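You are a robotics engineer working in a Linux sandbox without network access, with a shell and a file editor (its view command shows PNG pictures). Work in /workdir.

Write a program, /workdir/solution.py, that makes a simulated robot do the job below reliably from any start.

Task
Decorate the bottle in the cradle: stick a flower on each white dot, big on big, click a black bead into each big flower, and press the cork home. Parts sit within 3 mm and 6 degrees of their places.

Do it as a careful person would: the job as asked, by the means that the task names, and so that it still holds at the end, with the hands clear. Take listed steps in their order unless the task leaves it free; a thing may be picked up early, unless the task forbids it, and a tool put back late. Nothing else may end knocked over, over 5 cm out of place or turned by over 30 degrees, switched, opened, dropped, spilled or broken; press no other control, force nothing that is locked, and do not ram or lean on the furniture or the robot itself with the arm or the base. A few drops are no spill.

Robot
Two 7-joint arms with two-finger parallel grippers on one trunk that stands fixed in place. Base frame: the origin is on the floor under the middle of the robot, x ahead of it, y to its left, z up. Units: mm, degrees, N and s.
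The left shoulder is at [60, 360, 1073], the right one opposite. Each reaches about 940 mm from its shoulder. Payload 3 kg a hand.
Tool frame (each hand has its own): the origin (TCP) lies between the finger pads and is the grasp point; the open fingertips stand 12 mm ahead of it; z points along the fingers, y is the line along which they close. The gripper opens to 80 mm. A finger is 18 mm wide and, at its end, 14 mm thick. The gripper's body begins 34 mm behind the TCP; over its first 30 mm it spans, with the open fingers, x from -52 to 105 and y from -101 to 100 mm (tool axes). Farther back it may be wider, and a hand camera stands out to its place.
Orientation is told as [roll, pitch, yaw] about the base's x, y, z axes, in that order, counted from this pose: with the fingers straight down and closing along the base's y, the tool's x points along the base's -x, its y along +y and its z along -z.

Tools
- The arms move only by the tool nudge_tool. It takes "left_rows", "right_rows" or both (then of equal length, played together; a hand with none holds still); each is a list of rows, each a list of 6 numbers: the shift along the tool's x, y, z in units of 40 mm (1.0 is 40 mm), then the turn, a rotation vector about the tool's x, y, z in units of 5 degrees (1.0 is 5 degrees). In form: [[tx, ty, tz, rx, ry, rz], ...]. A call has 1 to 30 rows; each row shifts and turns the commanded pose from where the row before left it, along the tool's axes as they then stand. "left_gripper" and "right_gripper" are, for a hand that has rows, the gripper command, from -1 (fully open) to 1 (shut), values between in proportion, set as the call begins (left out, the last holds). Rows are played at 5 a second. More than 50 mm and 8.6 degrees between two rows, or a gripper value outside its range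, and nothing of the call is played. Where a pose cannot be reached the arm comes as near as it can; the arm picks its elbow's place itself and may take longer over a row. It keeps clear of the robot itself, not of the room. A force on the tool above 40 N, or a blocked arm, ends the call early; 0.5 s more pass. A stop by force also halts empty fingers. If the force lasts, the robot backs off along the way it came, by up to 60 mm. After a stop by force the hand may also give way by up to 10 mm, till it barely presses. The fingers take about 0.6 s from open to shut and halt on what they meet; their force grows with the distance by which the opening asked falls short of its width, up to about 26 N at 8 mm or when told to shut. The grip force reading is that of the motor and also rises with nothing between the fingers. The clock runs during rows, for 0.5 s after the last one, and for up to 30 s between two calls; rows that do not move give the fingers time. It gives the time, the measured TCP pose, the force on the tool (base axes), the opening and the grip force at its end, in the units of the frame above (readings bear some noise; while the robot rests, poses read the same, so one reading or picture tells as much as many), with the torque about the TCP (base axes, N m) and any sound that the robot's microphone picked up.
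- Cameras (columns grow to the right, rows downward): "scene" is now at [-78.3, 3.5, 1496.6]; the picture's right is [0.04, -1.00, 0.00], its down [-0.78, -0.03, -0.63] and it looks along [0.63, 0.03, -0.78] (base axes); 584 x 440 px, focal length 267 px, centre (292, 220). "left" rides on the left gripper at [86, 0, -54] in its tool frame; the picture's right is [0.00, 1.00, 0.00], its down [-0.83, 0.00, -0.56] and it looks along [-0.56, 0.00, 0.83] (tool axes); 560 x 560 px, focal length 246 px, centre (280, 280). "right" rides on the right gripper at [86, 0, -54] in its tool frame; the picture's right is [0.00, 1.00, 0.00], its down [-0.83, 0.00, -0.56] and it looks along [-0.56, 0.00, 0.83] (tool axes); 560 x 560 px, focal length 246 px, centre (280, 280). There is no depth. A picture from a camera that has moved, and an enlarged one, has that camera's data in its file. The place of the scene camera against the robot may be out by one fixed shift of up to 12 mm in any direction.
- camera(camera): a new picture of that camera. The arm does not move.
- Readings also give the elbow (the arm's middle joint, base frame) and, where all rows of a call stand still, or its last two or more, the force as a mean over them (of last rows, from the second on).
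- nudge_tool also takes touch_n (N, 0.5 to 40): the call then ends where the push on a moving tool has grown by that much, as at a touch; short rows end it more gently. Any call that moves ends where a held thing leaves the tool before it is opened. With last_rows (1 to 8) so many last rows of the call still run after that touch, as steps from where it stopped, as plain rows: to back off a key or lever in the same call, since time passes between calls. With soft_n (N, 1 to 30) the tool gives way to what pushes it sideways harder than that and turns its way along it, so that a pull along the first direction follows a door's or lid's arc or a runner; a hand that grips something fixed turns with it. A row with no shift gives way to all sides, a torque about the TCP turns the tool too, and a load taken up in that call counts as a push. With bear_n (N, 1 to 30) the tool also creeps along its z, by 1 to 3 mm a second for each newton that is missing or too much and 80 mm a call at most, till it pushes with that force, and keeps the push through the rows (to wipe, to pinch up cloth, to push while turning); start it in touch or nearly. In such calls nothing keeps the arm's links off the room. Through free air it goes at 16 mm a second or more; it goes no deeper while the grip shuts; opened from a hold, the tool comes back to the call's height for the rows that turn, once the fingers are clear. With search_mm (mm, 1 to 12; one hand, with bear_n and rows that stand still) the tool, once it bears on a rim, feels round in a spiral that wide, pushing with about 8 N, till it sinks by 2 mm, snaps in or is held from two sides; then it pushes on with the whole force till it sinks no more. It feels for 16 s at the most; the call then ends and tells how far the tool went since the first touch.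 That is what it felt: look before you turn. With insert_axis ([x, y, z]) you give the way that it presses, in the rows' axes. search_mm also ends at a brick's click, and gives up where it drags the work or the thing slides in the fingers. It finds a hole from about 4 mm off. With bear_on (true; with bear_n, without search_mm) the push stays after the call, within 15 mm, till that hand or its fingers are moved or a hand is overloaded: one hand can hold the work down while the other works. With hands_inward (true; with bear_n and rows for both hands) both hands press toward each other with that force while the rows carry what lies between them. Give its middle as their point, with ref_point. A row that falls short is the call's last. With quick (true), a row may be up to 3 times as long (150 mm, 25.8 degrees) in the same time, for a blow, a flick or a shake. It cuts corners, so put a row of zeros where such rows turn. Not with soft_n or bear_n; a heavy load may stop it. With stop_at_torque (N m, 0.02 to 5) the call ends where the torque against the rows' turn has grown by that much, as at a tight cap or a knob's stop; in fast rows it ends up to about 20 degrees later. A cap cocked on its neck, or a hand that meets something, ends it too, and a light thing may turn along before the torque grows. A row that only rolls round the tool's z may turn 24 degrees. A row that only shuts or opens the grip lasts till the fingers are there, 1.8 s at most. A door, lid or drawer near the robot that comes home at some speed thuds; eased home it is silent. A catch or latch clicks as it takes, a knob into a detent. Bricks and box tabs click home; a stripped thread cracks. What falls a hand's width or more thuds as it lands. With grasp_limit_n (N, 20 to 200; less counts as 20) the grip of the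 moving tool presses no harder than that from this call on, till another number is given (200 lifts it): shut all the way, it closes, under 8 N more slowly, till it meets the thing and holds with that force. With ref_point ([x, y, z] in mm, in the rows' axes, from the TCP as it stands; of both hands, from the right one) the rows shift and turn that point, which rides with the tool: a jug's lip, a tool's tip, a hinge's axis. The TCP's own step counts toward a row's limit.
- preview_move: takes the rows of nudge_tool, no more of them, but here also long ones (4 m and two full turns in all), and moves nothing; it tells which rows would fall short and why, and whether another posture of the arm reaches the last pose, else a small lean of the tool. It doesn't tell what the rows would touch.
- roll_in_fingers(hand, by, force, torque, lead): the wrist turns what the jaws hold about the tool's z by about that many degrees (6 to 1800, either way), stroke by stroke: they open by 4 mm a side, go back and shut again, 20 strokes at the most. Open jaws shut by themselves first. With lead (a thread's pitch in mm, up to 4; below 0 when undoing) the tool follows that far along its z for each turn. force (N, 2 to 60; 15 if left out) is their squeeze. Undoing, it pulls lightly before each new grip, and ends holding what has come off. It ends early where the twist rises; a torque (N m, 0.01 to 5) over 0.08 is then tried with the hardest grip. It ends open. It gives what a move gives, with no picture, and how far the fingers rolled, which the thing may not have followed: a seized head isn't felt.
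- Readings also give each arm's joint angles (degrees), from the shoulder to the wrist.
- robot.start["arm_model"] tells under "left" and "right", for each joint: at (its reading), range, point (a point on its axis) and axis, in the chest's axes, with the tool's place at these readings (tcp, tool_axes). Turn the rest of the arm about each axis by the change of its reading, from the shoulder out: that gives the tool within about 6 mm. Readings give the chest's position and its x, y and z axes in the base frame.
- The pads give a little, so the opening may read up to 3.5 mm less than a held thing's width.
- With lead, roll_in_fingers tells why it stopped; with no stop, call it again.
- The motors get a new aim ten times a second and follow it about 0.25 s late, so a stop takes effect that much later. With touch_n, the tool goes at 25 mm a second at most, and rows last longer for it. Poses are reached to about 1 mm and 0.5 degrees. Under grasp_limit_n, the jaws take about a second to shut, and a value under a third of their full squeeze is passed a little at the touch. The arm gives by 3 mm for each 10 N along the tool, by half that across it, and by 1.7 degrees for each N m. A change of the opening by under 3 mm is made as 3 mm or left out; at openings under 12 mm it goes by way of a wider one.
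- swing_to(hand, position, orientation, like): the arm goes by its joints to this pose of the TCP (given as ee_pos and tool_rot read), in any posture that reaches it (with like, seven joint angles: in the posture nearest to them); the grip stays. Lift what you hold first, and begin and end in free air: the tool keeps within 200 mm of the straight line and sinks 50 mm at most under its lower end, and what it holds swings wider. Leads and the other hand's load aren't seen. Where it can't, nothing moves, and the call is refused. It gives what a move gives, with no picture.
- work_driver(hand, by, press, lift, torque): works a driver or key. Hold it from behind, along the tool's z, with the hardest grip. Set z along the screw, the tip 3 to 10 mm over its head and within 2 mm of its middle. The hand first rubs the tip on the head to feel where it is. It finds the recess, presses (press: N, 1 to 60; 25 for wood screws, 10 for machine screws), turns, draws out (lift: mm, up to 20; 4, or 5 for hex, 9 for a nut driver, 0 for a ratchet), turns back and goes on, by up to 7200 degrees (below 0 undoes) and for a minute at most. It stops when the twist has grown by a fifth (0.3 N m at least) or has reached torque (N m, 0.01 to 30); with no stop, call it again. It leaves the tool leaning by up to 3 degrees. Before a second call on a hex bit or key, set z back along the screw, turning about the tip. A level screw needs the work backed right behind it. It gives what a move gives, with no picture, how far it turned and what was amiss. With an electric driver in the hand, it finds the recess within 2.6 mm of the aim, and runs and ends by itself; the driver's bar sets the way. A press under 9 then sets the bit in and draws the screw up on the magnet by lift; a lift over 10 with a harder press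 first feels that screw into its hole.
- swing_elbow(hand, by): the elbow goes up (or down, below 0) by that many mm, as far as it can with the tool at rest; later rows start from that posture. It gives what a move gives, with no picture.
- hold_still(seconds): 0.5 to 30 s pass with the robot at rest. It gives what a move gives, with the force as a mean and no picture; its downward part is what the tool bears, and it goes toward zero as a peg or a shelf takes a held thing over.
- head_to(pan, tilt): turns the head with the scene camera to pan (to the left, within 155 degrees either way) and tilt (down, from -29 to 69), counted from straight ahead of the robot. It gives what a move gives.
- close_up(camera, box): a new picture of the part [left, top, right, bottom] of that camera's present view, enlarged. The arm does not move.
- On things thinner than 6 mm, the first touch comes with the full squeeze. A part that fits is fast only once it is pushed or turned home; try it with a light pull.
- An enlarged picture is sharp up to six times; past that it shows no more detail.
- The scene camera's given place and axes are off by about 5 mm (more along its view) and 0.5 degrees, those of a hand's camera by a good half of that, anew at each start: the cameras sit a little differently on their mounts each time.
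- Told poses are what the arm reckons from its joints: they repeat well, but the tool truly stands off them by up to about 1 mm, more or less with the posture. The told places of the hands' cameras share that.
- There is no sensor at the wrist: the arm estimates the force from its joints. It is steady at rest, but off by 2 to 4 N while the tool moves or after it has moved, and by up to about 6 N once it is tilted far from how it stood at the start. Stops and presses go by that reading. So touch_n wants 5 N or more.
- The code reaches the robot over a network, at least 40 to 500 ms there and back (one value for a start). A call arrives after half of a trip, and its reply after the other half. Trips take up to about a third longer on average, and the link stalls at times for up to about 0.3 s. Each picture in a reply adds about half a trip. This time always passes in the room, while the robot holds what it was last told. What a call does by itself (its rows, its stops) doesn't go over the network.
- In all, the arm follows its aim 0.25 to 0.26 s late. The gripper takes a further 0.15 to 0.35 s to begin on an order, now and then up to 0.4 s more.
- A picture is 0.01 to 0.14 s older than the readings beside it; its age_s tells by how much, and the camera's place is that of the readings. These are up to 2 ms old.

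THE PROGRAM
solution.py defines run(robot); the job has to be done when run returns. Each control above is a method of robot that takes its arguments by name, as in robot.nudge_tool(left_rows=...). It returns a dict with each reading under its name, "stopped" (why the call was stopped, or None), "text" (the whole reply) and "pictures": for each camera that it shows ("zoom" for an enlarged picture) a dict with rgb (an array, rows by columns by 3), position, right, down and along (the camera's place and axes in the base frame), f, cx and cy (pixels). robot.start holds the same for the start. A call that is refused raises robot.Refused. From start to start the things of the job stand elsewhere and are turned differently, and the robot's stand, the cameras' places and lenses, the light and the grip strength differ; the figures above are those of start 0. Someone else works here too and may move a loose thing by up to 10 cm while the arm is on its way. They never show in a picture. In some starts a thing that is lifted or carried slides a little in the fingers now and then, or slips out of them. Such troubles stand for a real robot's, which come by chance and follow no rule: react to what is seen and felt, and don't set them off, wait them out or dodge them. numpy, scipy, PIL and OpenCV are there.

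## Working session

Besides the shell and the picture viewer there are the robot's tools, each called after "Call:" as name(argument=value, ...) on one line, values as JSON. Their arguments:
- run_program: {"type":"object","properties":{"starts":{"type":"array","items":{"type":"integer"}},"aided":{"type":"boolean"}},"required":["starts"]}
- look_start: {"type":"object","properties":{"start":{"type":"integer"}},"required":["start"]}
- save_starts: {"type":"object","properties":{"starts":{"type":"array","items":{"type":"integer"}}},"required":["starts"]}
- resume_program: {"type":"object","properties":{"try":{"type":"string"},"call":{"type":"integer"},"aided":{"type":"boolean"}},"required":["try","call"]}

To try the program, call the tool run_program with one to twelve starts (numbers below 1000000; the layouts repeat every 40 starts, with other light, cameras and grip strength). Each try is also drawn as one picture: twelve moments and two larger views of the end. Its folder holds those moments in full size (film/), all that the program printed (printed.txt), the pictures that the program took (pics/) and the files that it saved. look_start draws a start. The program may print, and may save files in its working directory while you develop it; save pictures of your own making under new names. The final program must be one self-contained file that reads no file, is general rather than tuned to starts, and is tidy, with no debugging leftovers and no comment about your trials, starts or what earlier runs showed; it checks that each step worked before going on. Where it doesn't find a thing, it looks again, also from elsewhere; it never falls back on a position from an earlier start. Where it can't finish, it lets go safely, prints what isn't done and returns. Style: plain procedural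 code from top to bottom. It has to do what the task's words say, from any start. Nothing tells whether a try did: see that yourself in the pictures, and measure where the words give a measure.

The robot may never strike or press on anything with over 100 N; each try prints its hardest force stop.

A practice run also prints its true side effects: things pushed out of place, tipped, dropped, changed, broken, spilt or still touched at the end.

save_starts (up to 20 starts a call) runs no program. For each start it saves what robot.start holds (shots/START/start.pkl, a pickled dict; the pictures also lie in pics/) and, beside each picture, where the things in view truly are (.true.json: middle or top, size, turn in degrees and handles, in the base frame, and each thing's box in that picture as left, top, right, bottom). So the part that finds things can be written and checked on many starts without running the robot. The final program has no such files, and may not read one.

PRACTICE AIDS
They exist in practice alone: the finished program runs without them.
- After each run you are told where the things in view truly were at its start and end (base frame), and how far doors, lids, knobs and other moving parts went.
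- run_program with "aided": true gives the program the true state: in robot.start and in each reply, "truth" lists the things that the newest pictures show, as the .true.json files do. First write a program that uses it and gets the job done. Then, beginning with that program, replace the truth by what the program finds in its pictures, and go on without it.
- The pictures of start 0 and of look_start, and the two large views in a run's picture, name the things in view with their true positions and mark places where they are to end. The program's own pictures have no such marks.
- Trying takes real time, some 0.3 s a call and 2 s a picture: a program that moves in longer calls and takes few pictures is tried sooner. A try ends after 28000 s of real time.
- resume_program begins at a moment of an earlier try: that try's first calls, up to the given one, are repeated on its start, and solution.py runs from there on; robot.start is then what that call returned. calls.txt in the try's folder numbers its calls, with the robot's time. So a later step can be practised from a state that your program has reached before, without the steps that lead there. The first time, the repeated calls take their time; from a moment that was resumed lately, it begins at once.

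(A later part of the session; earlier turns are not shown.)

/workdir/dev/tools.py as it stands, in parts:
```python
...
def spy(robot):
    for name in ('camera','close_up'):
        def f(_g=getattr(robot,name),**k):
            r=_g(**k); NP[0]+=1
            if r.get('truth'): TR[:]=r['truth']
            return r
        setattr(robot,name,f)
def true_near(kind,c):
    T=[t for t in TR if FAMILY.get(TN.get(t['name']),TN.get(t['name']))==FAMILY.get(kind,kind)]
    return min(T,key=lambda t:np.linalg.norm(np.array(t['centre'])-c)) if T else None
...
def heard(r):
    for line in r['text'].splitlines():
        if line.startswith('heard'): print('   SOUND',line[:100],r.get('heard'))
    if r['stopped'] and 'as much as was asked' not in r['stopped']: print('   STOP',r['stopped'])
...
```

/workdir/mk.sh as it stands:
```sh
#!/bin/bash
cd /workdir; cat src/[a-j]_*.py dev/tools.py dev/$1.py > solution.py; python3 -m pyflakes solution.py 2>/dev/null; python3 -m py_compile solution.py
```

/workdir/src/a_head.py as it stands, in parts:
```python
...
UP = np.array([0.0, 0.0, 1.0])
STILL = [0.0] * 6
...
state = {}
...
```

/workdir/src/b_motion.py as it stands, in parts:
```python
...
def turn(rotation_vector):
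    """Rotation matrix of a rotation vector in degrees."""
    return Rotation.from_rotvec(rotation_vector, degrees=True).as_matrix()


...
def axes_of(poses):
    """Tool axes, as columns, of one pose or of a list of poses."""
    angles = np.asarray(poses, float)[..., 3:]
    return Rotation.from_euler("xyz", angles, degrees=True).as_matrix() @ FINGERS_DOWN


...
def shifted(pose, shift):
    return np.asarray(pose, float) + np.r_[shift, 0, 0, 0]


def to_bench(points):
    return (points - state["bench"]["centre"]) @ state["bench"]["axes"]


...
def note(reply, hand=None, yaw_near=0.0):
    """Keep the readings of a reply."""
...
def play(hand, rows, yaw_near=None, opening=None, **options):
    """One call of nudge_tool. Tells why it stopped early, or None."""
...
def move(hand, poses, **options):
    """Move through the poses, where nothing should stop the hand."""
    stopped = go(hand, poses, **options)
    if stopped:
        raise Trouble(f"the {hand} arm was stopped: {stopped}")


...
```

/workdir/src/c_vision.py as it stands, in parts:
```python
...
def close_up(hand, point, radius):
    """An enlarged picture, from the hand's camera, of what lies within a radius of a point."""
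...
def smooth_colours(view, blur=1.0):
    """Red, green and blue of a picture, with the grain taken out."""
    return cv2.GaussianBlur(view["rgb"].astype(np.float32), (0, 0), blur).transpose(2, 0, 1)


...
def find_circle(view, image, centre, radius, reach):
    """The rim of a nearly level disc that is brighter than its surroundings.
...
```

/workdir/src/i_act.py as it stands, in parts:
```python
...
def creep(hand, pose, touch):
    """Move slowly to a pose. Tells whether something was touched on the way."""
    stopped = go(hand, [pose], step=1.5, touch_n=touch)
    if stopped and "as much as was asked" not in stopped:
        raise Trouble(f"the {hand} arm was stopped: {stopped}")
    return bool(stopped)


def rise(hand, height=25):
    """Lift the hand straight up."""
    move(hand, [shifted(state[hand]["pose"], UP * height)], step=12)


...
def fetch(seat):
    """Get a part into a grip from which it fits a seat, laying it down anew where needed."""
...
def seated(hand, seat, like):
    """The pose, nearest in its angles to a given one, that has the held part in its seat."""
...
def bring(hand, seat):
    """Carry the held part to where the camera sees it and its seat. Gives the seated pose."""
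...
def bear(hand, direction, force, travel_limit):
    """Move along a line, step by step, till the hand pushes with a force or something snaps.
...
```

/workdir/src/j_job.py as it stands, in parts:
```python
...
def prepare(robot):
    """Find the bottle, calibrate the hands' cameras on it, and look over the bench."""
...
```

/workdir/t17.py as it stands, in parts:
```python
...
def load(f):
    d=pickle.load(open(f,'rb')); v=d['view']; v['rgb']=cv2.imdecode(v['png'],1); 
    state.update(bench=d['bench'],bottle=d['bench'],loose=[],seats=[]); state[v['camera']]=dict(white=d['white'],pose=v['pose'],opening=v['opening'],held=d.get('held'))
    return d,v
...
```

```bash
cd /workdir; for s in 3 4; do echo == $s; grep "DOT\|REL\|SHOVE\|SOUND\|LOST\|STOP\|Trouble\|pressed\|released" runs/024_start$s/printed.txt | cut -c1-220; done
```

```text
== 3
DOT 2
  released p24 small [80  7 26] tilt 1 m 0.87 err [0.1 0.6 0.1] tt 0 miss [ 0. -0. -0.]
   pressed -0.6 False
REL before shove flower [0.2 0.2 4.4] 0 -60.0 bottle [ 1.4 -0.1  0.4] 90 45.0
   SHOVE force [-6.2 -0.8  0.9] short 3.8
REL after shove flower [1.  0.9 4.4] 0 -60.0 bottle [2.2 0.6 0.4] 90 45.0
DOT 1
  released p35 small [ 67 -27  26] tilt 0 m 0.87 err [0.7 0.9 0.1] tt 0 miss [-0.5  0.6 -0. ]
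   pressed 0.1 False
REL before shove flower [-0.6 -1.4  4.4] 0 107.0 bottle [2.2 0.6 0.4] 90 45.0
   SHOVE force [ 1.6 -0.2 -0.3] short 0.3
REL after shove flower [ 4.4 -0.8  4.4] 0 108.0 bottle [2.2 0.6 0.4] 90 45.0
DOT 0
  released p45 small [49 28 26] tilt 0 m 0.82 err [0.5 0.8 0.1] tt 0 miss [ 0.6  0.5 -0. ]
   pressed -0.6 False
REL before shove flower [-0.3 -0.4  4.4] 0 -168.0 bottle [1.5 1.3 0.4] 90 45.0
   SHOVE force [-1.9 -1.9 -1.3] short 0.1
REL after shove flower [ 4.  -0.5  4.4] 0 -170.0 bottle [1.5 1.3 0.4] 90 45.0
== 4
DOT 2
  released p23 small [80  8 26] tilt 1 m 0.80 err [-0.1  0.4  0.3] tt 0 miss [ 0.7  0.2 -0. ]
REL before shove flower [0.9 0.4 4.2] 0 -112.0 bottle [ 1.  -0.1  0.2] 90 45.0
   SHOVE force [-2.9 -0.2 -1. ] short -0.2
REL after shove flower [3.8 0.4 4.2] 0 -112.0 bottle [ 1.  -0.1  0.2] 90 45.0
REL before shove flower [3.8 0.4 4.2] 0 -112.0 bottle [ 1.  -0.1  0.2] 90 45.0
   SHOVE force [-0.5  0.1 -0. ] short -0.1
REL after shove flower [0.9 0.4 4.2] 0 -111.0 bottle [ 1.  -0.1  0.2] 90 45.0
   pressed -0.3 False
REL before shove flower [0.9 1.8 4.2] 0 -111.0 bottle [ 1.  -0.1  0.2] 90 45.0
   SHOVE force [-0.2  0.4 -0.7] short -0.4
REL after shove flower [8.  1.8 4.2] 0 -110.0 bottle [1.8 0.6 0.2] 90 45.0
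DOT 0
  released p37 small [49 26 26] tilt 1 m 0.79 err [-0.7 -0.4  0.1] tt 0 miss [ 0.1 -1.  -0. ]
REL before shove flower [ 0.6 -0.5  4.4] 0 -54.0 bottle [1.6 1.  0.4] 90 45.0
   SHOVE force [0.9 0.6 0.7] short 0.2
REL after shove flower [ 2.7 -1.2  4.4] 0 -54.0 bottle [1.6 1.  0.4] 90 45.0
REL before shove flower [ 2.7 -1.2  4.4] 0 -54.0 bottle [1.6 1.  0.4] 90 45.0
   SHOVE force [16.8  2.5  3.7] short 5.5
REL after shove flower [ 1.3 -1.2  4.4] 0 -54.0 bottle [1.6 1.  0.4] 90 45.0
   pressed -0.2 False
REL before shove flower [ 1.3 -1.2  5.4] 0 -54.0 bottle [1.6 1.  0.4] 90 45.0
   SHOVE force [ 0.1  1.4 -0.5] short 0.3
REL after shove flower [ 6.2 -1.9  4.4] 0 -55.0 bottle [1.6 1.  0.4] 90 45.0
DOT 1
  released p55 small [ 69 -26  26] tilt 1 m 0.57 err [ 0.6 -0.3  0.1] tt 0 miss [ 0.3 -0.1 -0. ]
REL before shove flower [-0.1 -1.3  4.4] 0 19.0 bottle [1.6 1.  0.4] 90 45.0
   SHOVE force [-1.2  1.1 -1.3] short 0.1
REL after shove flower [ 2.8 -1.3  4.4] 0 19.0 bottle [1.6 1.  0.4] 90 45.0
REL before shove flower [ 2.8 -1.3  4.4] 0 19.0 bottle [1.6 1.  0.4] 90 45.0
   SHOVE force [-0.3 -0.7 -0.7] short 0.6
REL after shove flower [ 1.4 -1.3  4.4] 0 18.0 bottle [1.6 1.  0.4] 90 45.0
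   pressed 0.7 False
REL before shove flower [ 0.6 -2.   4.4] 0 18.0 bottle [1.6 1.  0.4] 90 45.0
   SHOVE force [-0.4  0.  -0.4] short 0.4
REL after shove flower [ 5.6 -1.3  4.4] 0 17.0 bottle [1.6 1.  0.4] 90 45.0
```

```bash
cd /workdir; cat > dev/ex13.py <<'E'
def bpos(hand,seat):
    close_up(hand,seat['centre'],60)
    b=true_near('bottle',seat['centre']); f=true_near('small',seat['centre'])
    A=turn(UP*(b['yaw']-90))
    return to_bench(np.array(b['centre'])), (np.array(f['centre'])-b['centre'])@A, f['tilt']
def trials(robot,order):
    smalls=state['seats'][3:6]
    smalls.sort(key=lambda s:to_bench(s['centre'])[0])   # back edge, front edge, middle
    hand=fetch(smalls[order[0][0]]); arm=state[hand]; OUT=[]
    u,v=state['bench']['axes'].T[:2]; way=-1
    for k,tilt,force,secs,dv in order:
        seat=smalls[k]
        side=np.sign(to_bench(seat['centre'])[1])
        s=dict(seat,axes=turn(u*-tilt*side))
        pose=bring(hand,s)
        view = close_up(hand, seat["centre"], 20)
        dot=find_circle(view, smooth_colours(view)[0], seat["centre"], seat["radius"], 5)[0]
        seat['centre']=dot
        pose=seated(hand,dict(s,centre=dot+v*dv*side),pose)
        move(hand,[shifted(pose,UP*20),shifted(pose,UP*9)],step=8)
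        move(hand,[shifted(pose,UP*4)],step=3)
        arm['idle force']=arm['force']
        creep(hand,shifted(pose,-4*UP),6)
        bear(hand,-UP,force,10)
        r=robot.hold_still(seconds=secs); note(r); heard(r)
        got=(arm['force']-arm['idle force'])[2]; off=((arm['pose']-pose)[:3]@state['bench']['axes']).round(1)
        b0,f0,t0=bpos(hand,seat)
        z=arm['pose'][2]
        bear(hand,-UP,2,10)
        axes=axes_of(arm['pose'])
        while arm['pose'][2]<z+0.9: play(hand,[[*(0.7*UP@axes/40),0,0,0],STILL,STILL])
        play(hand,[[*(way*u@axes/40),0,0,0]]*4+[STILL]*2)
        side_force=((arm['force']-arm['idle force'])@state['bench']['axes']).round(1)
        b1,f1,_=bpos(hand,seat)
        slip=abs(f1[0]-f0[0])
        if slip<2: way=-way
        rise(hand,20)
        b2,f2,_=bpos(hand,seat)
        OUT.append('dot%d tilt%d F%.0f s%.0f dv%d off%s at%s t%d: %s slip %.1f db %.1f f%s up%.0f'%(k,tilt,got,secs,dv,off,f0[:2].round(1),t0,'STUCK' if slip<2 else 'loose',slip,b1[0]-b0[0],side_force,f2[2]))
        print(OUT[-1])
        if f2[2]<35: print('LOST'); break
        for q in smalls: q['centre']=q['centre']+(state['bench']['axes']@(b2-b0))*[1,1,0]
    print(' '*700); print('\n'.join(OUT))
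ORDERS=[[(2,0,8,2,0),(2,0,14,2,0),(2,0,20,2,0),(2,0,28,2,0),(0,0,28,2,0),(0,6,28,2,0),(1,0,28,2,0),(1,6,28,2,0)],
        [(2,0,22,0.5,0),(2,0,12,10,0),(0,3,22,3,0),(0,6,22,3,0),(1,3,22,3,0),(1,6,22,3,0),(2,6,22,3,0),(2,0,22,3,0)],
        [(2,0,22,3,0),(2,0,22,3,1),(2,0,22,3,2),(2,0,22,3,-2),(0,0,22,3,-2),(0,0,22,3,2),(1,0,22,3,-2),(1,0,22,3,2)],
        [(2,0,22,3,0),(0,0,22,12,0),(1,0,34,3,0),(0,9,22,3,0),(1,9,22,3,0),(0,-3,22,3,0),(1,-3,22,3,0)]]
def run(robot):
    spy(robot); prepare(robot)
    x=state['bench']['centre'][0]
    trials(robot,ORDERS[int(np.argmin(np.abs(np.array([560,666,630,700])-x)))])
E
./mk.sh ex13
```

```text
(no output)
```

Call:
run_program(starts=[0,3,4,24], aided=true)

```text
start 0: the program ran to its end; ended at 400 s after 273 calls; force stops 0; side effects: fb small2 is still touched; picture: runs/025_start0/film.png
truly, at the start (base frame, mm): big resin flower middle [434.0, 65.0, 773.0], turned -110.0 degrees; big resin flower middle [834.0, -210.0, 764.0], turned -100.0 degrees; big resin flower middle [586.0, -82.0, 773.0], turned 13.0 degrees; small resin flower middle [520.0, 219.0, 773.0], turned -60.0 degrees; small resin flower middle [628.0, -184.0, 773.0], turned 162.0 degrees; small resin flower middle [747.0, -103.0, 775.0], turned 62.0 degrees; centre bead middle [475.0, 232.0, 775.0], turned -119.0 degrees; centre bead middle [486.0, -60.0, 775.0], turned 107.0 degrees; bottle cork middle [408.0, 234.0, 785.0], turned -134.0 degrees; fan vanes middle [715.0, 474.0, 959.0], turned to 0.0 degrees (shut 0.0, open 180.0); stem-painted bottle middle [560.0, 76.0, 791.0], turned 45.0 degrees; test card middle [537.0, 340.0, 760.0], turned -40.0 degrees; flower project board middle [559.0, 36.0, 776.0],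 turned -45.0 degrees; banding wheel plate middle [785.0, 304.0, 809.0], turned to -0.0 degrees (shut 0.0, open 180.0); money plant middle [860.0, 74.0, 842.0], turned -45.0 degrees; banding wheel middle [785.0, 304.0, 777.0], turned -45.0 degrees
truly, at the end (base frame, mm): big resin flower middle [435.0, 66.0, 773.0], turned -110.0 degrees; big resin flower middle [834.0, -210.0, 764.0], turned -100.0 degrees; big resin flower middle [587.0, -82.0, 773.0], turned 13.0 degrees; small resin flower middle [521.0, 220.0, 773.0], turned -60.0 degrees; small resin flower middle [629.0, -183.0, 773.0], turned 162.0 degrees; small resin flower middle [586.0, 12.0, 838.0], turned 100.0 degrees; centre bead middle [475.0, 233.0, 775.0], turned -119.0 degrees; centre bead middle [486.0, -60.0, 775.0], turned 107.0 degrees; bottle cork middle [409.0, 234.0, 785.0], turned -135.0 degrees; stem-painted bottle middle [562.0, 77.0, 791.0], turned 45.0 degrees; flower project board middle [559.0, 36.0, 776.0], turned -45.0 degrees; money plant middle [860.0, 74.0, 842.0], turned -45.0 degrees; plant jar middle [841.0, 74.0, 804.0], turned -45.0 degrees; test card middle [537.0, 340.0, 760.0], turned -40.0 degrees; magenta paint pot middle [911.0, 104.0, 781.0], turned 85.0 degrees; rubber stamp middle [396.0, 679.0, 856.0], turned -35.0 degrees
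truly, parts that move: fan vanes turns from 0 (shut) to 180 (open) degrees: 0 at the start, 0 to 0 on the way, 0 at the end; banding wheel plate turns from 0 (shut) to 180 (open) degrees: -0 at the start, -0 to -0 on the way, -0 at the end; ink pad lid turns from 0 (shut) to 150 (open) degrees: -0 at the start, -0 to -0 on the way, -0 at the end
1.7 3.1] False
dot1 tilt0 F27 s2 dv0 off[-0.6  0.9  0.1] at[ 65.3 -27.3] t1: loose slip 3.8 db 0.0 f[-0.6 -0.1 -0.2] up49
  held p55 small [68 -5 49] tilt 6 m 0.85 err [ 0.5  0.4 -0.1] tt 4 c [ 0.2 -0.   8.7] d [0.1 0.2 0.1] dang 0.1
     push 0.0 [589.9  10.6 825.8] [-0.3 -0.7  0.4] False
     push -0.1 [590.3  11.3 825.9] [ 0.3 -0.4  5.8] False
     push -0.1 [590.3  11.  825.9] [-0.8 -1.4 11.3] False
     push 0.0 [590.8  11.6 825.8] [-1.6 -1.9 17.1] False
     push 0.1 [591.1  11.9 825.7] [-2.2 -3.6 23.1] False
     push 0.2 [591.2  12.  825.6] [-3.2 -3.  26.9] False
     push 0.0 [591.3  12.1 825.6] [-2.9 -2.7 26.7] False
     push -0.1 [591.3  12.1 825.7] [-0.6 -0.9 18.8] False
     push -0.1 [590.5  11.3 825.7] [ 1.2  0.2 10.8] False
     push 0.0 [590.4  11.2 825.6] [1.3 0.2 5.1] False
     push 0.1 [589.7  10.3 825.5] [0.6 0.2 2.3] False
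dot1 tilt6 F27 s2 dv0 off[-0.1  1.8 -0.1] at[ 66.5 -25.5] t2: loose slip 3.5 db 0.0 f[-0.1 -1.3 -0.4] up47
                                                                                                                                                                                                                                                                                                                                                                                                                                                                                                                                                                                                                                                                                                                            
dot2 tilt0 F7 s2 dv0 off[-0.3  0.7  0.7] at[78.5  9.2] t0: loose slip 3.5 db 0.0 f[ 0.5 -0.8 -1. ] up47
dot2 tilt0 F13 s2 dv0 off[-0.1  0.4  0.4] at[77.8  8.5] t0: loose slip 2.8 db -0.7 f[-0.9  0.4  0.5] up47
dot2 tilt0 F18 s2 dv0 off[0.2 1.3 0.6] at[79.9  7.8] t0: loose slip 4.9 db 0.7 f[-0.3 -0.3  0.1] up47
dot2 tilt0 F26 s2 dv0 off[0.2 1.3 0.3] at[79.2  8.5] t0: loose slip 4.2 db 0.0 f[ 0.2  0.4 -0.3] up48
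dot0 tilt0 F26 s2 dv0 off[0.3 1.7 0.2] at[46.  26.2] t2: loose slip 4.9 db 0.0 f[ 0.6 -1.5 -1. ] up48
dot0 tilt6 F27 s2 dv0 off[-1.   1.9  0.2] at[45.7 27.5] t8: loose slip 2.6 db -0.7 f[0.2 0.6 0.9] up48
dot1 tilt0 F27 s2 dv0 off[-0.6  0.9  0.1] at[ 65.3 -27.3] t1: loose slip 3.8 db 0.0 f[-0.6 -0.1 -0.2] up49
dot1 tilt6 F27 s2 dv0 off[-0.1  1.8 -0.1] at[ 66.5 -25.5] t2: loose slip 3.5 db 0.0 f[-0.1 -1.3 -0.4] up47

start 3: the program ran to its end; ended at 336 s after 271 calls; force stops 0; side effects: fb small1 is still touched; picture: runs/025_start3/film.png
truly, at the start (base frame, mm): big resin flower middle [627.0, -200.0, 773.0], turned 169.0 degrees; big resin flower middle [763.0, -122.0, 773.0], turned 127.0 degrees; big resin flower middle [800.0, -155.0, 775.0], turned -22.0 degrees; small resin flower middle [590.0, -178.0, 764.0], turned 106.0 degrees; small resin flower middle [604.0, -138.0, 773.0], turned -61.0 degrees; small resin flower middle [718.0, -252.0, 773.0], turned 176.0 degrees; centre bead middle [600.0, 116.0, 775.0], turned -83.0 degrees; centre bead middle [472.0, 85.0, 775.0], turned -130.0 degrees; centre bead middle [460.0, 141.0, 775.0], turned 122.0 degrees; bottle cork middle [515.0, 128.0, 785.0], turned -134.0 degrees; flower project board middle [665.0, -70.0, 776.0], turned -45.0 degrees; test card middle [643.0, 234.0, 760.0], turned -40.0 degrees; stem-painted bottle middle [666.0, -30.0, 791.0], turned 45.0 degrees; fan vanes middle [821.0, 368.0, 959.0], turned to 0.0 degrees (shut 0.0, open 180.0)
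truly, at the end (base frame, mm): big resin flower middle [628.0, -200.0, 773.0], turned 169.0 degrees; big resin flower middle [763.0, -122.0, 773.0], turned 127.0 degrees; big resin flower middle [800.0, -154.0, 775.0], turned -22.0 degrees; small resin flower middle [590.0, -178.0, 764.0], turned 106.0 degrees; small resin flower middle [723.0, -79.0, 838.0], turned -80.0 degrees; small resin flower middle [718.0, -252.0, 773.0], turned 176.0 degrees; centre bead middle [603.0, 114.0, 775.0], turned -28.0 degrees; centre bead middle [471.0, 82.0, 775.0], turned -101.0 degrees; centre bead middle [457.0, 141.0, 775.0], turned -172.0 degrees; bottle cork middle [515.0, 128.0, 785.0], turned -135.0 degrees; stem-painted bottle middle [667.0, -30.0, 791.0], turned 44.0 degrees; flower project board middle [665.0, -70.0, 776.0], turned -45.0 degrees; money plant middle [967.0, -32.0, 842.0], turned -45.0 degrees; plant jar middle [947.0, -32.0, 804.0], turned -45.0 degrees; magenta paint pot middle [1017.0, -2.0, 781.0], turned 85.0 degrees; red paint pot middle [1035.0, -22.0, 781.0], turned 90.0 degrees
truly, parts that move: fan vanes turns from 0 (shut) to 180 (open) degrees: 0 at the start, 0 to 0 on the way, 0 at the end; ink pad lid turns from 0 (shut) to 150 (open) degrees: -0 at the start, -0 to -0 on the way, -0 at the end; banding wheel plate turns from 0 (shut) to 180 (open) degrees: -0 at the start, -0 to -0 on the way, -0 at the end
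.3] [-0.6  0.9  3.5] False
dot2 tilt6 F21 s3 dv0 off[0.4 0.8 0.7] at[79.1  8.5] t6: loose slip 5.6 db 0.0 f[-1.6  0.7 -0.7] up49
  held p56 small [79 28 50] tilt 1 m 0.85 err [0.6 0.7 0.3] tt 1 c [-0.1 -0.   8. ] d [-0.2 -0.1 -0.3] dang 0.5
     push 0.0 [727.7 -80.1 825.6] [0.7 0.4 0. ] False
     push 0.1 [727.9 -80.  825.5] [-1.3 -0.9  5.3] False
     push 0.1 [728.2 -80.2 825.5] [-3.6 -1.7 10.7] False
     push 0.1 [728.2 -80.1 825.5] [-3.4 -2.4 15.6] False
     push 0.1 [728.3 -80.  825.5] [-3.7 -1.5 18.9] False
     push 0.1 [728.5 -79.9 825.5] [-4.9 -1.9 20.4] False
     push 0.0 [728.6 -79.8 825.4] [-3.6 -1.5 20. ] False
     push 0.0 [728.6 -79.8 825.4] [ 1.6  0.2 12.7] False
     push -0.1 [727.8 -80.1 825.5] [1.  0.2 5.8] False
     push -0.2 [727.7 -80.3 825.6] [0.7 0.  4.1] False
     push -0.3 [727.3 -80.2 825.7] [ 0.  -0.7  2.8] False
dot2 tilt0 F20 s3 dv0 off[ 0.3  1.2 -0.1] at[79.1  8.5] t0: loose slip 4.2 db 0.7 f[ 1.  -1.3 -0.6] up47
                                                                                                                                                                                                                                                                                                                                                                                                                                                                                                                                                                                                                                                                                                                            
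dot2 tilt0 F20 s0 dv0 off[-0.   0.   0.3] at[77.8  8.5] t0: loose slip 3.5 db -0.7 f[1.3 0.1 0.3] up47
dot2 tilt0 F10 s10 dv0 off[0.6 0.6 0.2] at[79.9  7.8] t0: loose slip 4.9 db 0.0 f[-0.2 -2.  -0.9] up48
dot0 tilt3 F20 s3 dv0 off[ 0.8  3.9 -0.1] at[47.4 30.4] t3: loose slip 4.2 db 0.0 f[ 0.3 -0.5 -0.2] up47
dot0 tilt6 F21 s3 dv0 off[-0.   1.4  0.2] at[46.7 26.9] t6: loose slip 4.0 db -0.7 f[ 0.2 -0.4  0.5] up48
dot1 tilt3 F21 s3 dv0 off[0.  1.9 0.4] at[ 67.6 -25. ] t4: loose slip 5.6 db 0.0 f[-1.6 -0.7 -0.3] up47
dot1 tilt6 F21 s3 dv0 off[1.  2.1 0.5] at[ 67.6 -25. ] t5: loose slip 4.2 db 0.0 f[ 0.3 -1.5  0.7] up47
dot2 tilt6 F21 s3 dv0 off[0.4 0.8 0.7] at[79.1  8.5] t6: loose slip 5.6 db 0.0 f[-1.6  0.7 -0.7] up49
dot2 tilt0 F20 s3 dv0 off[ 0.3  1.2 -0.1] at[79.1  8.5] t0: loose slip 4.2 db 0.7 f[ 1.  -1.3 -0.6] up47

start 4: the program ran to its end; ended at 335 s after 271 calls; force stops 0; side effects: fb small1 is still touched; picture: runs/025_start4/film.png
truly, at the start (base frame, mm): big resin flower middle [718.0, -107.0, 774.0], turned -85.0 degrees; big resin flower middle [900.0, -261.0, 764.0], turned -56.0 degrees; big resin flower middle [702.0, -224.0, 774.0], turned 49.0 degrees; small resin flower middle [583.0, -81.0, 773.0], turned -54.0 degrees; small resin flower middle [805.0, -63.0, 773.0], turned -108.0 degrees; small resin flower middle [617.0, -225.0, 764.0], turned 79.0 degrees; centre bead middle [509.0, 214.0, 775.0], turned 24.0 degrees; centre bead middle [652.0, -256.0, 766.0], turned 79.0 degrees; bottle cork middle [479.0, 163.0, 785.0], turned -135.0 degrees; stem-painted bottle middle [631.0, 5.0, 791.0], turned 45.0 degrees; test card middle [608.0, 269.0, 760.0], turned -40.0 degrees; flower project board middle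 [629.0, -35.0, 776.0], turned -45.0 degrees; fan vanes middle [786.0, 403.0, 959.0], turned to 0.0 degrees (shut 0.0, open 180.0); banding wheel plate middle [856.0, 233.0, 809.0], turned to -0.0 degrees (shut 0.0, open 180.0); money plant middle [931.0, 3.0, 842.0], turned -45.0 degrees; banding wheel middle [856.0, 233.0, 777.0], turned -45.0 degrees
truly, at the end (base frame, mm): big resin flower middle [718.0, -106.0, 774.0], turned -85.0 degrees; big resin flower middle [900.0, -261.0, 764.0], turned -56.0 degrees; big resin flower middle [702.0, -224.0, 774.0], turned 49.0 degrees; small resin flower middle [583.0, -80.0, 773.0], turned -54.0 degrees; small resin flower middle [655.0, -59.0, 838.0], turned -110.0 degrees; small resin flower middle [617.0, -225.0, 764.0], turned 79.0 degrees; centre bead middle [514.0, 214.0, 775.0], turned -12.0 degrees; centre bead middle [652.0, -256.0, 766.0], turned 79.0 degrees; bottle cork middle [480.0, 164.0, 785.0], turned -135.0 degrees; stem-painted bottle middle [633.0, 6.0, 791.0], turned 45.0 degrees; flower project board middle [630.0, -35.0, 776.0], turned -45.0 degrees; money plant middle [931.0, 3.0, 842.0], turned -45.0 degrees; plant jar middle [911.0, 3.0, 804.0], turned -45.0 degrees; test card middle [608.0, 269.0, 760.0], turned -40.0 degrees; magenta paint pot middle [981.0, 32.0, 781.0], turned 85.0 degrees; rubber stamp middle [467.0, 608.0, 856.0], turned -35.0 degrees
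truly, parts that move: fan vanes turns from 0 (shut) to 180 (open) degrees: 0 at the start, 0 to 0 on the way, 0 at the end; banding wheel plate turns from 0 (shut) to 180 (open) degrees: -0 at the start, -0 to -0 on the way, -0 at the end; ink pad lid turns from 0 (shut) to 150 (open) degrees: -0 at the start, -0 to -0 on the way, -0 at the end
alse
     push -0.1 [663.2 -58.  827.3] [1.  1.  2.8] False
dot1 tilt0 F22 s3 dv-2 off[-0.1  0.8 -0. ] at[ 65.8 -24.7] t0: loose slip 4.2 db 0.0 f[ 1.1 -0.6 -0.9] up48
  held p55 small [78 -6 49] tilt 0 m 0.70 err [ 0.3  0.3 -1. ] tt 0 c [4.3 0.4 9.3] d [ 0.2 -0.   0.3] dang 0.3
     push 0.0 [660.3 -60.2 827.4] [-0.5  0.   3.1] False
     push 0.2 [660.7 -61.1 827.2] [-1.8 -1.1  7.8] False
     push 0.3 [660.7 -61.1 827.1] [-3.5 -2.3 13.9] False
     push 0.3 [660.7 -61.1 827.1] [-2.3 -2.8 18.9] False
     push 0.3 [660.7 -61.  827.1] [-2.9 -3.1 21. ] False
     push 0.0 [660.8 -60.9 827.1] [-2.5 -2.8 20.9] False
     push 0.0 [660.9 -60.9 827.1] [-0.2  0.5 12.9] False
     push -0.1 [660.5 -61.4 827.2] [0.4 1.1 5.4] False
     push -0.1 [659.7 -61.8 827.2] [ 0.5 -0.7  4.4] False
     push -0.2 [659.6 -61.8 827.3] [-1.  -0.5  2.2] False
dot1 tilt0 F21 s3 dv2 off[-0.   0.4 -0.2] at[ 65.8 -29. ] t0: loose slip 4.2 db 0.0 f[ 0.6 -0.1  1.6] up47
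                                                                                                                                                                                                                                                                                                                                                                                                                                                                                                                                                                                                                                                                                                                            
dot2 tilt0 F20 s3 dv0 off[-0.1  1.  -0.2] at[78.5  9.2] t0: loose slip 3.5 db 0.0 f[ 1.1 -0.6  0.5] up48
dot2 tilt0 F21 s3 dv1 off[-0.3  0.4 -0.1] at[77.8  8.5] t0: loose slip 4.2 db 0.7 f[ 2.1  0.6 -1.4] up47
dot2 tilt0 F22 s3 dv2 off[ 0.5  1.1 -0. ] at[79.9 10.6] t0: loose slip 3.5 db 0.0 f[0.  1.  1.2] up47
dot2 tilt0 F20 s3 dv-2 off[0.2 0.8 0. ] at[78.5  6.4] t0: loose slip 4.2 db 0.0 f[-2.6  1.2 -1.7] up48
dot0 tilt0 F21 s3 dv-2 off[ 0.1  0.6 -0.2] at[46.7 24. ] t0: loose slip 4.9 db 0.0 f[-1.2  0.5  0.9] up47
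dot0 tilt0 F21 s3 dv2 off[-0.1  1.3 -0. ] at[45.3 28.3] t0: loose slip 2.8 db -0.7 f[-0.4 -0.6 -2.3] up48
dot1 tilt0 F22 s3 dv-2 off[-0.1  0.8 -0. ] at[ 65.8 -24.7] t0: loose slip 4.2 db 0.0 f[ 1.1 -0.6 -0.9] up48
dot1 tilt0 F21 s3 dv2 off[-0.   0.4 -0.2] at[ 65.8 -29. ] t0: loose slip 4.2 db 0.0 f[ 0.6 -0.1  1.6] up47

start 24: the program ran to its end; ended at 338 s after 250 calls; force stops 0; side effects: fb small1 is still touched; picture: runs/025_start24/film.png
truly, at the start (base frame, mm): big resin flower middle [633.0, -155.0, 764.0], turned -21.0 degrees; big resin flower middle [583.0, 41.0, 774.0], turned -173.0 degrees; big resin flower middle [759.0, -91.0, 773.0], turned 60.0 degrees; small resin flower middle [587.0, 136.0, 773.0], turned -96.0 degrees; small resin flower middle [695.0, 75.0, 773.0], turned -150.0 degrees; small resin flower middle [712.0, -203.0, 764.0], turned 95.0 degrees; centre bead middle [562.0, 222.0, 775.0], turned -149.0 degrees; centre bead middle [710.0, 387.0, 775.0], turned -125.0 degrees; centre bead middle [543.0, 230.0, 768.0], turned 129.0 degrees; bottle cork middle [704.0, 426.0, 785.0], turned -180.0 degrees; stem-painted bottle middle [700.0, 207.0, 791.0], turned 0.0 degrees; flower project board middle [670.0, 180.0, 776.0], turned -90.0 degrees; test card middle [870.0, 410.0, 760.0], turned -85.0 degrees
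truly, at the end (base frame, mm): big resin flower middle [633.0, -155.0, 764.0], turned -21.0 degrees; big resin flower middle [583.0, 41.0, 774.0], turned -173.0 degrees; big resin flower middle [760.0, -91.0, 773.0], turned 60.0 degrees; small resin flower middle [588.0, 136.0, 773.0], turned -96.0 degrees; small resin flower middle [675.0, 144.0, 839.0], turned 126.0 degrees; small resin flower middle [712.0, -203.0, 764.0], turned 95.0 degrees; centre bead middle [562.0, 218.0, 775.0], turned -99.0 degrees; centre bead middle [712.0, 383.0, 775.0], turned -74.0 degrees; centre bead middle [543.0, 230.0, 768.0], turned 129.0 degrees; bottle cork middle [705.0, 426.0, 785.0], turned -180.0 degrees; stem-painted bottle middle [701.0, 206.0, 791.0], turned 0.0 degrees; flower project board middle [671.0, 180.0, 776.0], turned -90.0 degrees; money plant middle [911.0, -6.0, 842.0], turned -90.0 degrees; plant jar middle [897.0, 7.0, 804.0], turned -90.0 degrees; test card middle [870.0, 410.0, 760.0], turned -85.0 degrees; banding wheel plate middle [1020.0, 210.0, 809.0], turned to -0.0 degrees (shut 0.0, open 180.0)
truly, parts that move: banding wheel plate turns from 0 (shut) to 180 (open) degrees: -0 at the start, -0 to -0 on the way, -0 at the end; fan vanes turns from 0 (shut) to 180 (open) degrees: 0 at the start, 0 to 0 on the way, 0 at the end
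 20.8] False
     push 0.0 [727.3 160.9 826.2] [-4.   1.  20.5] False
     push -0.1 [727.3 160.9 826.3] [ 1.2 -0.4 12.4] False
     push 0.0 [726.5 161.2 826.2] [ 1.7 -0.7  5.2] False
     push 0.0 [726.5 161.2 826.2] [0.9 0.3 3.8] False
dot0 tilt-3 F20 s3 dv0 off[-0.5 -0.1  0.3] at[46. 27.] t3: loose slip 4.0 db 0.0 f[ 0.1 -0.4  1. ] up49
  held p50 small [ 67 -47  48] tilt 4 m 0.67 err [-1.4 -0.1 -0.8] tt 3 c [-0.2  0.2  8.6] d [0.1 0.1 0.1] dang 1.1
     push 0.0 [675.8 140.  826.2] [ 0.3 -0.1  0.5] False
     push 0.1 [676.  139.9 826.1] [-2.2  1.2  7. ] False
     push 0.2 [676.  139.8 826. ] [-5.1  2.7 13.2] False
     push 0.2 [676.2 139.7 826. ] [-7.7  3.9 19.4] False
     push 0.3 [676.2 139.7 825.9] [-5.1  2.1 20.4] False
     push 0.0 [676.5 139.7 826.1] [-4.4  1.7 20.2] False
     push -0.1 [676.6 139.7 826.2] [ 1.2  0.  11.3] False
     push -0.2 [676.2 139.9 826.3] [ 1.2 -0.9  5.7] False
     push 0.1 [675.3 140.5 826. ] [ 1.5 -0.9  2.7] False
dot1 tilt-3 F20 s3 dv0 off[0.4 0.5 0.1] at[ 66. -24.] t2: loose slip 4.0 db 0.0 f[ 0.4  1.1 -0.7] up48
                                                                                                                                                                                                                                                                                                                                                                                                                                                                                                                                                                                                                                                                                                                            
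dot2 tilt0 F20 s3 dv0 off[0.6 0.7 0.1] at[79.  9.] t0: loose slip 5.0 db 0.0 f[ 0.9  1.2 -1. ] up47
dot0 tilt0 F20 s12 dv0 off[ 1.7  2.5 -0.1] at[47. 28.] t0: loose slip 5.0 db -0.0 f[-0.5 -1.4 -0.7] up47
dot1 tilt0 F34 s3 dv0 off[ 1.5  1.8 -1. ] at[ 67. -25.] t0: loose slip 6.0 db 0.0 f[ 0.8  0.9 -1.3] up48
dot0 tilt9 F21 s3 dv0 off[ 0.4  1.9 -0.2] at[46. 30.] t8: loose slip 4.0 db -0.0 f[ 1.5 -0.2 -2. ] up48
dot1 tilt9 F21 s3 dv0 off[ 0.1 -0.1  0. ] at[ 66. -26.] t9: loose slip 5.0 db 0.0 f[0.6 0.8 0. ] up48
dot0 tilt-3 F20 s3 dv0 off[-0.5 -0.1  0.3] at[46. 27.] t3: loose slip 4.0 db 0.0 f[ 0.1 -0.4  1. ] up49
dot1 tilt-3 F20 s3 dv0 off[0.4 0.5 0.1] at[ 66. -24.] t2: loose slip 4.0 db 0.0 f[ 0.4  1.1 -0.7] up48
```

```bash
cd /workdir; sed -n '/DOT 0/,/DOT 1/p' runs/024_start4/printed.txt | cut -c1-200; head -3 runs/024_start4/calls.txt | cut -c1-300; python3 - <<'E'
import pickle
d=pickle.load(open('/workdir/runs/021_start3/d_104_check.pkl','rb'))
for t in d['truth']: print(t)
E
```

```text
DOT 0
  fit p32 small [ 27 -95 -17] tilt 2 m 0.93 err [-0.2  0.4  0.4] tt 0
  plan left [583 -81 782   0   0  36] op 23 cost 2.3 c [0.  0.5 8.2]
  hover p33 small [ 27 -95 -18] tilt 0 m 0.90 err [-0.4  0.5  0.1] tt 0
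   at grip [ 0.   0.1  0.6 -0.4  0.2 -0. ]
  held p34 small [52 49 48] tilt 1 m 0.88 err [-0.5 -0.3 -0.3] tt 0 c [ 0.2 -0.1  8.9] d [ 0.2 -0.1  0.2] dang 0.9
   dot [-0.7 -0.2  0. ] 5.7 1.0
  contact p36 small [49 26 26] tilt 0 m 0.69 err [-0.6 -0.5 -0.9] tt 1 off [ 0.2 -1.  -0.4  0.2 -0.   0.3] miss [ 0.2 -1.  -0. ]
  released p37 small [49 26 26] tilt 1 m 0.79 err [-0.7 -0.4  0.1] tt 0 miss [ 0.1 -1.  -0. ]
REL before shove flower [ 0.6 -0.5  4.4] 0 -54.0 bottle [1.6 1.  0.4] 90 45.0
   got True
   SHOVE force [0.9 0.6 0.7] short 0.2
REL after shove flower [ 2.7 -1.2  4.4] 0 -54.0 bottle [1.6 1.  0.4] 90 45.0
REL before shove flower [ 2.7 -1.2  4.4] 0 -54.0 bottle [1.6 1.  0.4] 90 45.0
   got True
   SHOVE force [16.8  2.5  3.7] short 5.5
REL after shove flower [ 1.3 -1.2  4.4] 0 -54.0 bottle [1.6 1.  0.4] 90 45.0
   press pose [684.  -11.  834.6   0.   -0.  -44.2]
     push 0.0 [684.8 -11.5 833.9] [ 0.   0.3 -0.8] False
     push -0.0 [684.2 -11.4 833.9] [-0.2 -0.6  4.9] False
     push 0.1 [684.4 -11.4 833.8] [-2.6  1.4 10.8] False
     push 0.1 [684.5 -11.4 833.8] [-1.9  1.6 15.1] False
     push 0.2 [684.6 -11.5 833.7] [-3.2  2.6 19. ] False
   pressed -0.2 False
REL before shove flower [ 1.3 -1.2  5.4] 0 -54.0 bottle [1.6 1.  0.4] 90 45.0
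   got True
   SHOVE force [ 0.1  1.4 -0.5] short 0.3
REL after shove flower [ 6.2 -1.9  4.4] 0 -55.0 bottle [1.6 1.  0.4] 90 45.0
  check p44 [1.1 1.2 0. ] yaw -0.2 misfit 0.27
   TRUE bottle [ 0.5 -0.2  0.4] tilt 90 yaw 45.0
   seat p44 small [56 25 26] tilt 0 m 0.59 err [ 0.2 -1.   0. ] tt 0 off [ 7.3 -3.   4.5]
   seat p44 small [94 10 26] tilt 1 m 0.61 err [-0.  -0.2  0. ] tt 0 off [13.2  1.6  4.4]
DOT 1
1 0.1 s preview_move
2 3.6 s nudge_tool
3 3.7 s preview_move
{'name': 'big resin flower', 'centre': [646.0, -38.0, 817.0], 'size': [27.0, 26.0, 9.0], 'yaw': 169.0, 'tilt': 0, 'foot_top_z': [813.0, 822.0]}
{'name': 'big resin flower', 'centre': [689.0, -61.0, 817.0], 'size': [27.0, 26.0, 9.0], 'yaw': 135.0, 'tilt': 0, 'foot_top_z': [813.0, 822.0]}
{'name': 'big resin flower', 'centre': [688.0, -17.0, 817.0], 'size': [27.0, 26.0, 9.0], 'yaw': 30.0, 'tilt': 0, 'foot_top_z': [813.0, 822.0]}
{'name': 'small resin flower', 'centre': [698.0, -98.0, 817.0], 'size': [17.0, 16.0, 9.0], 'yaw': 115.0, 'tilt': 0, 'foot_top_z': [813.0, 822.0]}
{'name': 'small resin flower', 'centre': [723.0, -49.0, 817.0], 'size': [17.0, 16.0, 9.0], 'yaw': -72.0, 'tilt': 0, 'foot_top_z': [813.0, 822.0]}
{'name': 'small resin flower', 'centre': [734.0, -83.0, 817.0], 'size': [17.0, 16.0, 9.0], 'yaw': -174.0, 'tilt': 0, 'foot_top_z': [813.0, 822.0]}
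{'name': 'centre bead', 'centre': [688.0, -17.0, 825.0], 'size': [12.0, 12.0, 16.0], 'yaw': -92.0, 'tilt': 0, 'foot_top_z': [817.0, 833.0]}
{'name': 'centre bead', 'centre': [689.0, -61.0, 825.0], 'size': [12.0, 12.0, 16.0], 'yaw': -115.0, 'tilt': 0, 'foot_top_z': [817.0, 833.0]}
{'name': 'centre bead', 'centre': [646.0, -38.0, 825.0], 'size': [12.0, 12.0, 16.0], 'yaw': -138.0, 'tilt': 0, 'foot_top_z': [817.0, 833.0]}
{'name': 'bottle cork', 'centre': [598.0, 41.0, 791.0], 'size': [32.0, 32.0, 35.0], 'yaw': -135.0, 'tilt': 90, 'foot_top_z': [774.0, 808.0]}
{'name': 'stem-painted bottle', 'centre': [672.0, -33.0, 791.0], 'size': [103.0, 44.0, 205.0], 'yaw': 45.0, 'tilt': 90, 'foot_top_z': [769.0, 813.0]}
{'name': 'flower project board', 'centre': [669.0, -74.0, 776.0], 'size': [600.0, 240.0, 33.0], 'yaw': -45.0, 'tilt': 0, 'foot_top_z': [760.0, 793.0]}
{'name': 'money plant', 'centre': [967.0, -32.0, 842.0], 'size': [217.0, 137.0, 155.0], 'yaw': -45.0, 'tilt': 0, 'foot_top_z': [765.0, 920.0]}
{'name': 'plant jar', 'centre': [947.0, -32.0, 804.0], 'size': [69.0, 69.0, 88.0], 'yaw': -45.0, 'tilt': 0, 'foot_top_z': [760.0, 848.0]}
{'name': 'test card', 'centre': [643.0, 234.0, 760.0], 'size': [125.0, 80.0, 1.0], 'yaw': -40.0, 'tilt': 0, 'foot_top_z': [760.0, 761.0]}
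{'name': 'banding wheel plate', 'centre': [891.0, 198.0, 809.0], 'handles': [[829.0, 136.0, 809.0]], 'moves': 'turns', 'axis': [0.0, 0.0, 1.0], 'pivot': [891.0, 198.0, 800.0], 'now': -0.0, 'shut_open': [0.0, 180.0]}
```

```bash
cd /workdir; for s in 0 3 4 24; do echo == $s; awk '/^SEAT/{s=$2" "$3" "$4" "$5; n=0} /press pose/{y=$0} /     push/{if(n==0)a=$0; n++; b=$0} /pressed/{ if (s !~ /bead|cork/) {sub(/ *push /,"",a); sub(/ *push /,"",b); sub(/.*press pose/,"",y); print s,"|",y,"|",a,"|",b}}' runs/021_start$s/printed.txt | sed 's/False//g; s/  */ /g'; done
```

```text
== 0
big [32. -8. 22.] | [576.3 47.6 833.7 0. 0. -11. ] | 0.0 [576.5 48. 834.6] [ 0.8 -1.6 0.2] | -0.0 [576.6 48.5 834.6] [-2.3 -3.8 18.3] 
big [-0. 23. 22.] | [575.5 92.2 834.6 0. -0. -51. ] | 0.0 [576.1 92.7 834.5] [-0.4 1.9 -1.2] | 0.0 [576.2 92.5 834.5] [-4.1 3.7 18.1] 
big [-13. -22. 22.] | [533.7 69.8 833.7 -0. -0. -2.5] | 0.0 [533.7 70.1 834.7] [ 0. 0.6 -0.5] | 0.2 [533.5 70.3 834.5] [-3.4 -2.6 18.3] 
small [47. 27. 22.] | [ 612.5 62. 834.6 0. -0. -128.9] | 0.0 [613.1 61.2 834.4] [ 0.5 -0.2 -0.1] | 0.1 [613.9 60.8 834.3] [-3.1 1.9 19.5] 
small [ 68. -26. | [590.2 9.3 833.7 -0. 0. 68.5] | 0.0 [590.8 9.3 834.5] [-0.3 -0.1 -0.5] | 0.2 [591.2 10.3 834.3] [-2. -0.7 18.5] 
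small [ 69. -26. | [590.9 9.1 834.6 -0. -0. -37.4] | 0.0 [591.3 9. 834.5] [-0.7 1.1 -0.5] | 0.2 [592. 8.6 834.3] [-1.9 2.8 18.4] 
small [81. 8. 22.] | [623.3 24.6 834.6 -0. -0. -26.3] | 0.0 [623.5 24.6 834.7] [ 0.6 -0.2 0.2] | 0.2 [623.7 24.5 834.5] [-5.9 4.5 18.1] 
== 3
big [33. -9. 22.] | [683.3 -58.3 834.6 0. 0. -35.7] | 0.0 [682.8 -58.2 834.5] [-1.6 0. 1.4] | 0.1 [683.3 -57.8 834.4] [-5.5 -1.7 19.1] 
big [ 1. 23. | [683. -14.2 834.6 -0. -0. 47.1] | 0.0 [683.3 -14. 834.4] [-2.4 -1.4 1.7] | 0.1 [683.6 -14.1 834.3] [-3.1 -1.8 18.4] 
big [-13. -22. 22.] | [641.5 -35.7 834.6 -0. -0. 3.3] | 0.0 [641.5 -34.9 834.5] [-1.5 0.9 -0.7] | 0.1 [641.7 -34.7 834.4] [-5.3 -1.5 19.7] 
small [48. 27. 22.] | [718.4 -43.5 834.6 -0. -0. 18.2] | 0.0 [718.9 -43.8 834.4] [-0.1 -1.6 0.2] | 0.1 [719.8 -42.8 834.3] [-1.9 -2.1 19.3] 
small [ 68. -26. | [696.3 -94.6 834.6 -0. 0. 65. ] | 0.0 [696.3 -94.8 834.4] [0.1 0.2 0. ] | 0.2 [696.4 -94.3 834.2] [-3.6 -2.3 18.1] 
small [81. 8. 22.] | [729.7 -79.8 834.6 -0. 0. 60.2] | 0.0 [729.5 -79.2 834.5] [-0.4 -1.8 -0.1] | 0.2 [729.9 -79.4 834.3] [-3.9 -3. 18. ] 
== 4
big [32. -8. 22.] | [648.6 -22.7 834.6 0. -0. -22.6] | 0.0 [648.7 -22.8 834.3] [-2.3 -1.6 0.9] | -0.0 [648.7 -22.3 834.3] [-3.5 -2.8 18.6] 
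big [ 1. 23. | [647.9 21.8 834.6 -0. -0. 45.8] | 0.0 [647.9 22.4 834.6] [-0.4 -0.3 1.4] | 0.2 [647.6 22.2 834.4] [-3. -1.6 19.1] 
big [-14. -21. 22.] | [605.3 1.4 834.5 0. 0. 164.1] | 0.0 [605.4 1.1 834.5] [ 0.1 -1.1 -0.5] | 0.1 [605.6 1.3 834.4] [-2.6 -3.4 19.3] 
small [47. 27. 22.] | [682.7 -7.9 834.6 -0. -0. 43.1] | 0.0 [682.5 -7.7 834.2] [ 0.1 0.1 -0.2] | 0.0 [683.5 -6.9 834.2] [-3.4 -1.5 19. ] 
small [ 67. -25. | [660.3 -58.3 834.6 -0. 0. 83.6] | 0.0 [661.1 -58.6 834. ] [ 1.9 -1.1 0.2] | -0.1 [661.4 -57.9 834.1] [-1.5 -3.3 20. ] 
small [79. 9. 22.] | [ 693.3 -44.3 834.7 0. 0. -115.8] | 0.0 [692.8 -44.5 834.1] [-0.2 -0.7 0.8] | 0.2 [693.6 -44.9 833.9] [-3.5 1.4 19.2] 
== 24
big [34. -8. 22.] | [692.6 174.7 834.7 -0. 0. -13.9] | 0.0 [692.8 175.3 834.9] [ 0.2 -0.8 0.2] | 0.1 [693.2 175. 834.8] [-1.9 0.3 19.1] 
big [ 1. 23. | [723.8 206.6 834.8 -0. -0. -8.1] | 0.0 [723.6 206. 835. ] [ 0.3 0.2 -0.6] | 0.2 [724.3 206.2 834.8] [-4.7 1. 18.9] 
big [-13. -20. 22.] | [680.3 220.8 834.7 -0. -0. -22. ] | 0.0 [680.4 221.1 835. ] [-0.2 -1. 0.1] | 0.1 [680.7 220.9 834.9] [-5.6 1.4 18.9] 
small [48. 28. 22.] | [728.8 159.3 834.8 -0. -0. -55. ] | 0.0 [728.9 159.1 834.9] [ 0. -0.1 1.5] | 0.3 [729.8 158.7 834.6] [-1.6 0.5 18. ] 
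small [ 68. -24. | [ 675.4 138.8 834.8 0. -0. -153.4] | 0.0 [676. 138.5 834.7] [ 0.7 -0.5 0.6] | 0.2 [676.2 138.1 834.5] [-2.7 1.3 19.7] 
small [83. 9. 22.] | [710.3 125.2 834.8 -0. 0. 16. ] | 0.0 [710.5 125.3 835. ] [ 0.2 0.4 -0.4] | 0.2 [711. 125. 834.8] [-4.4 2.1 19. ] 
```

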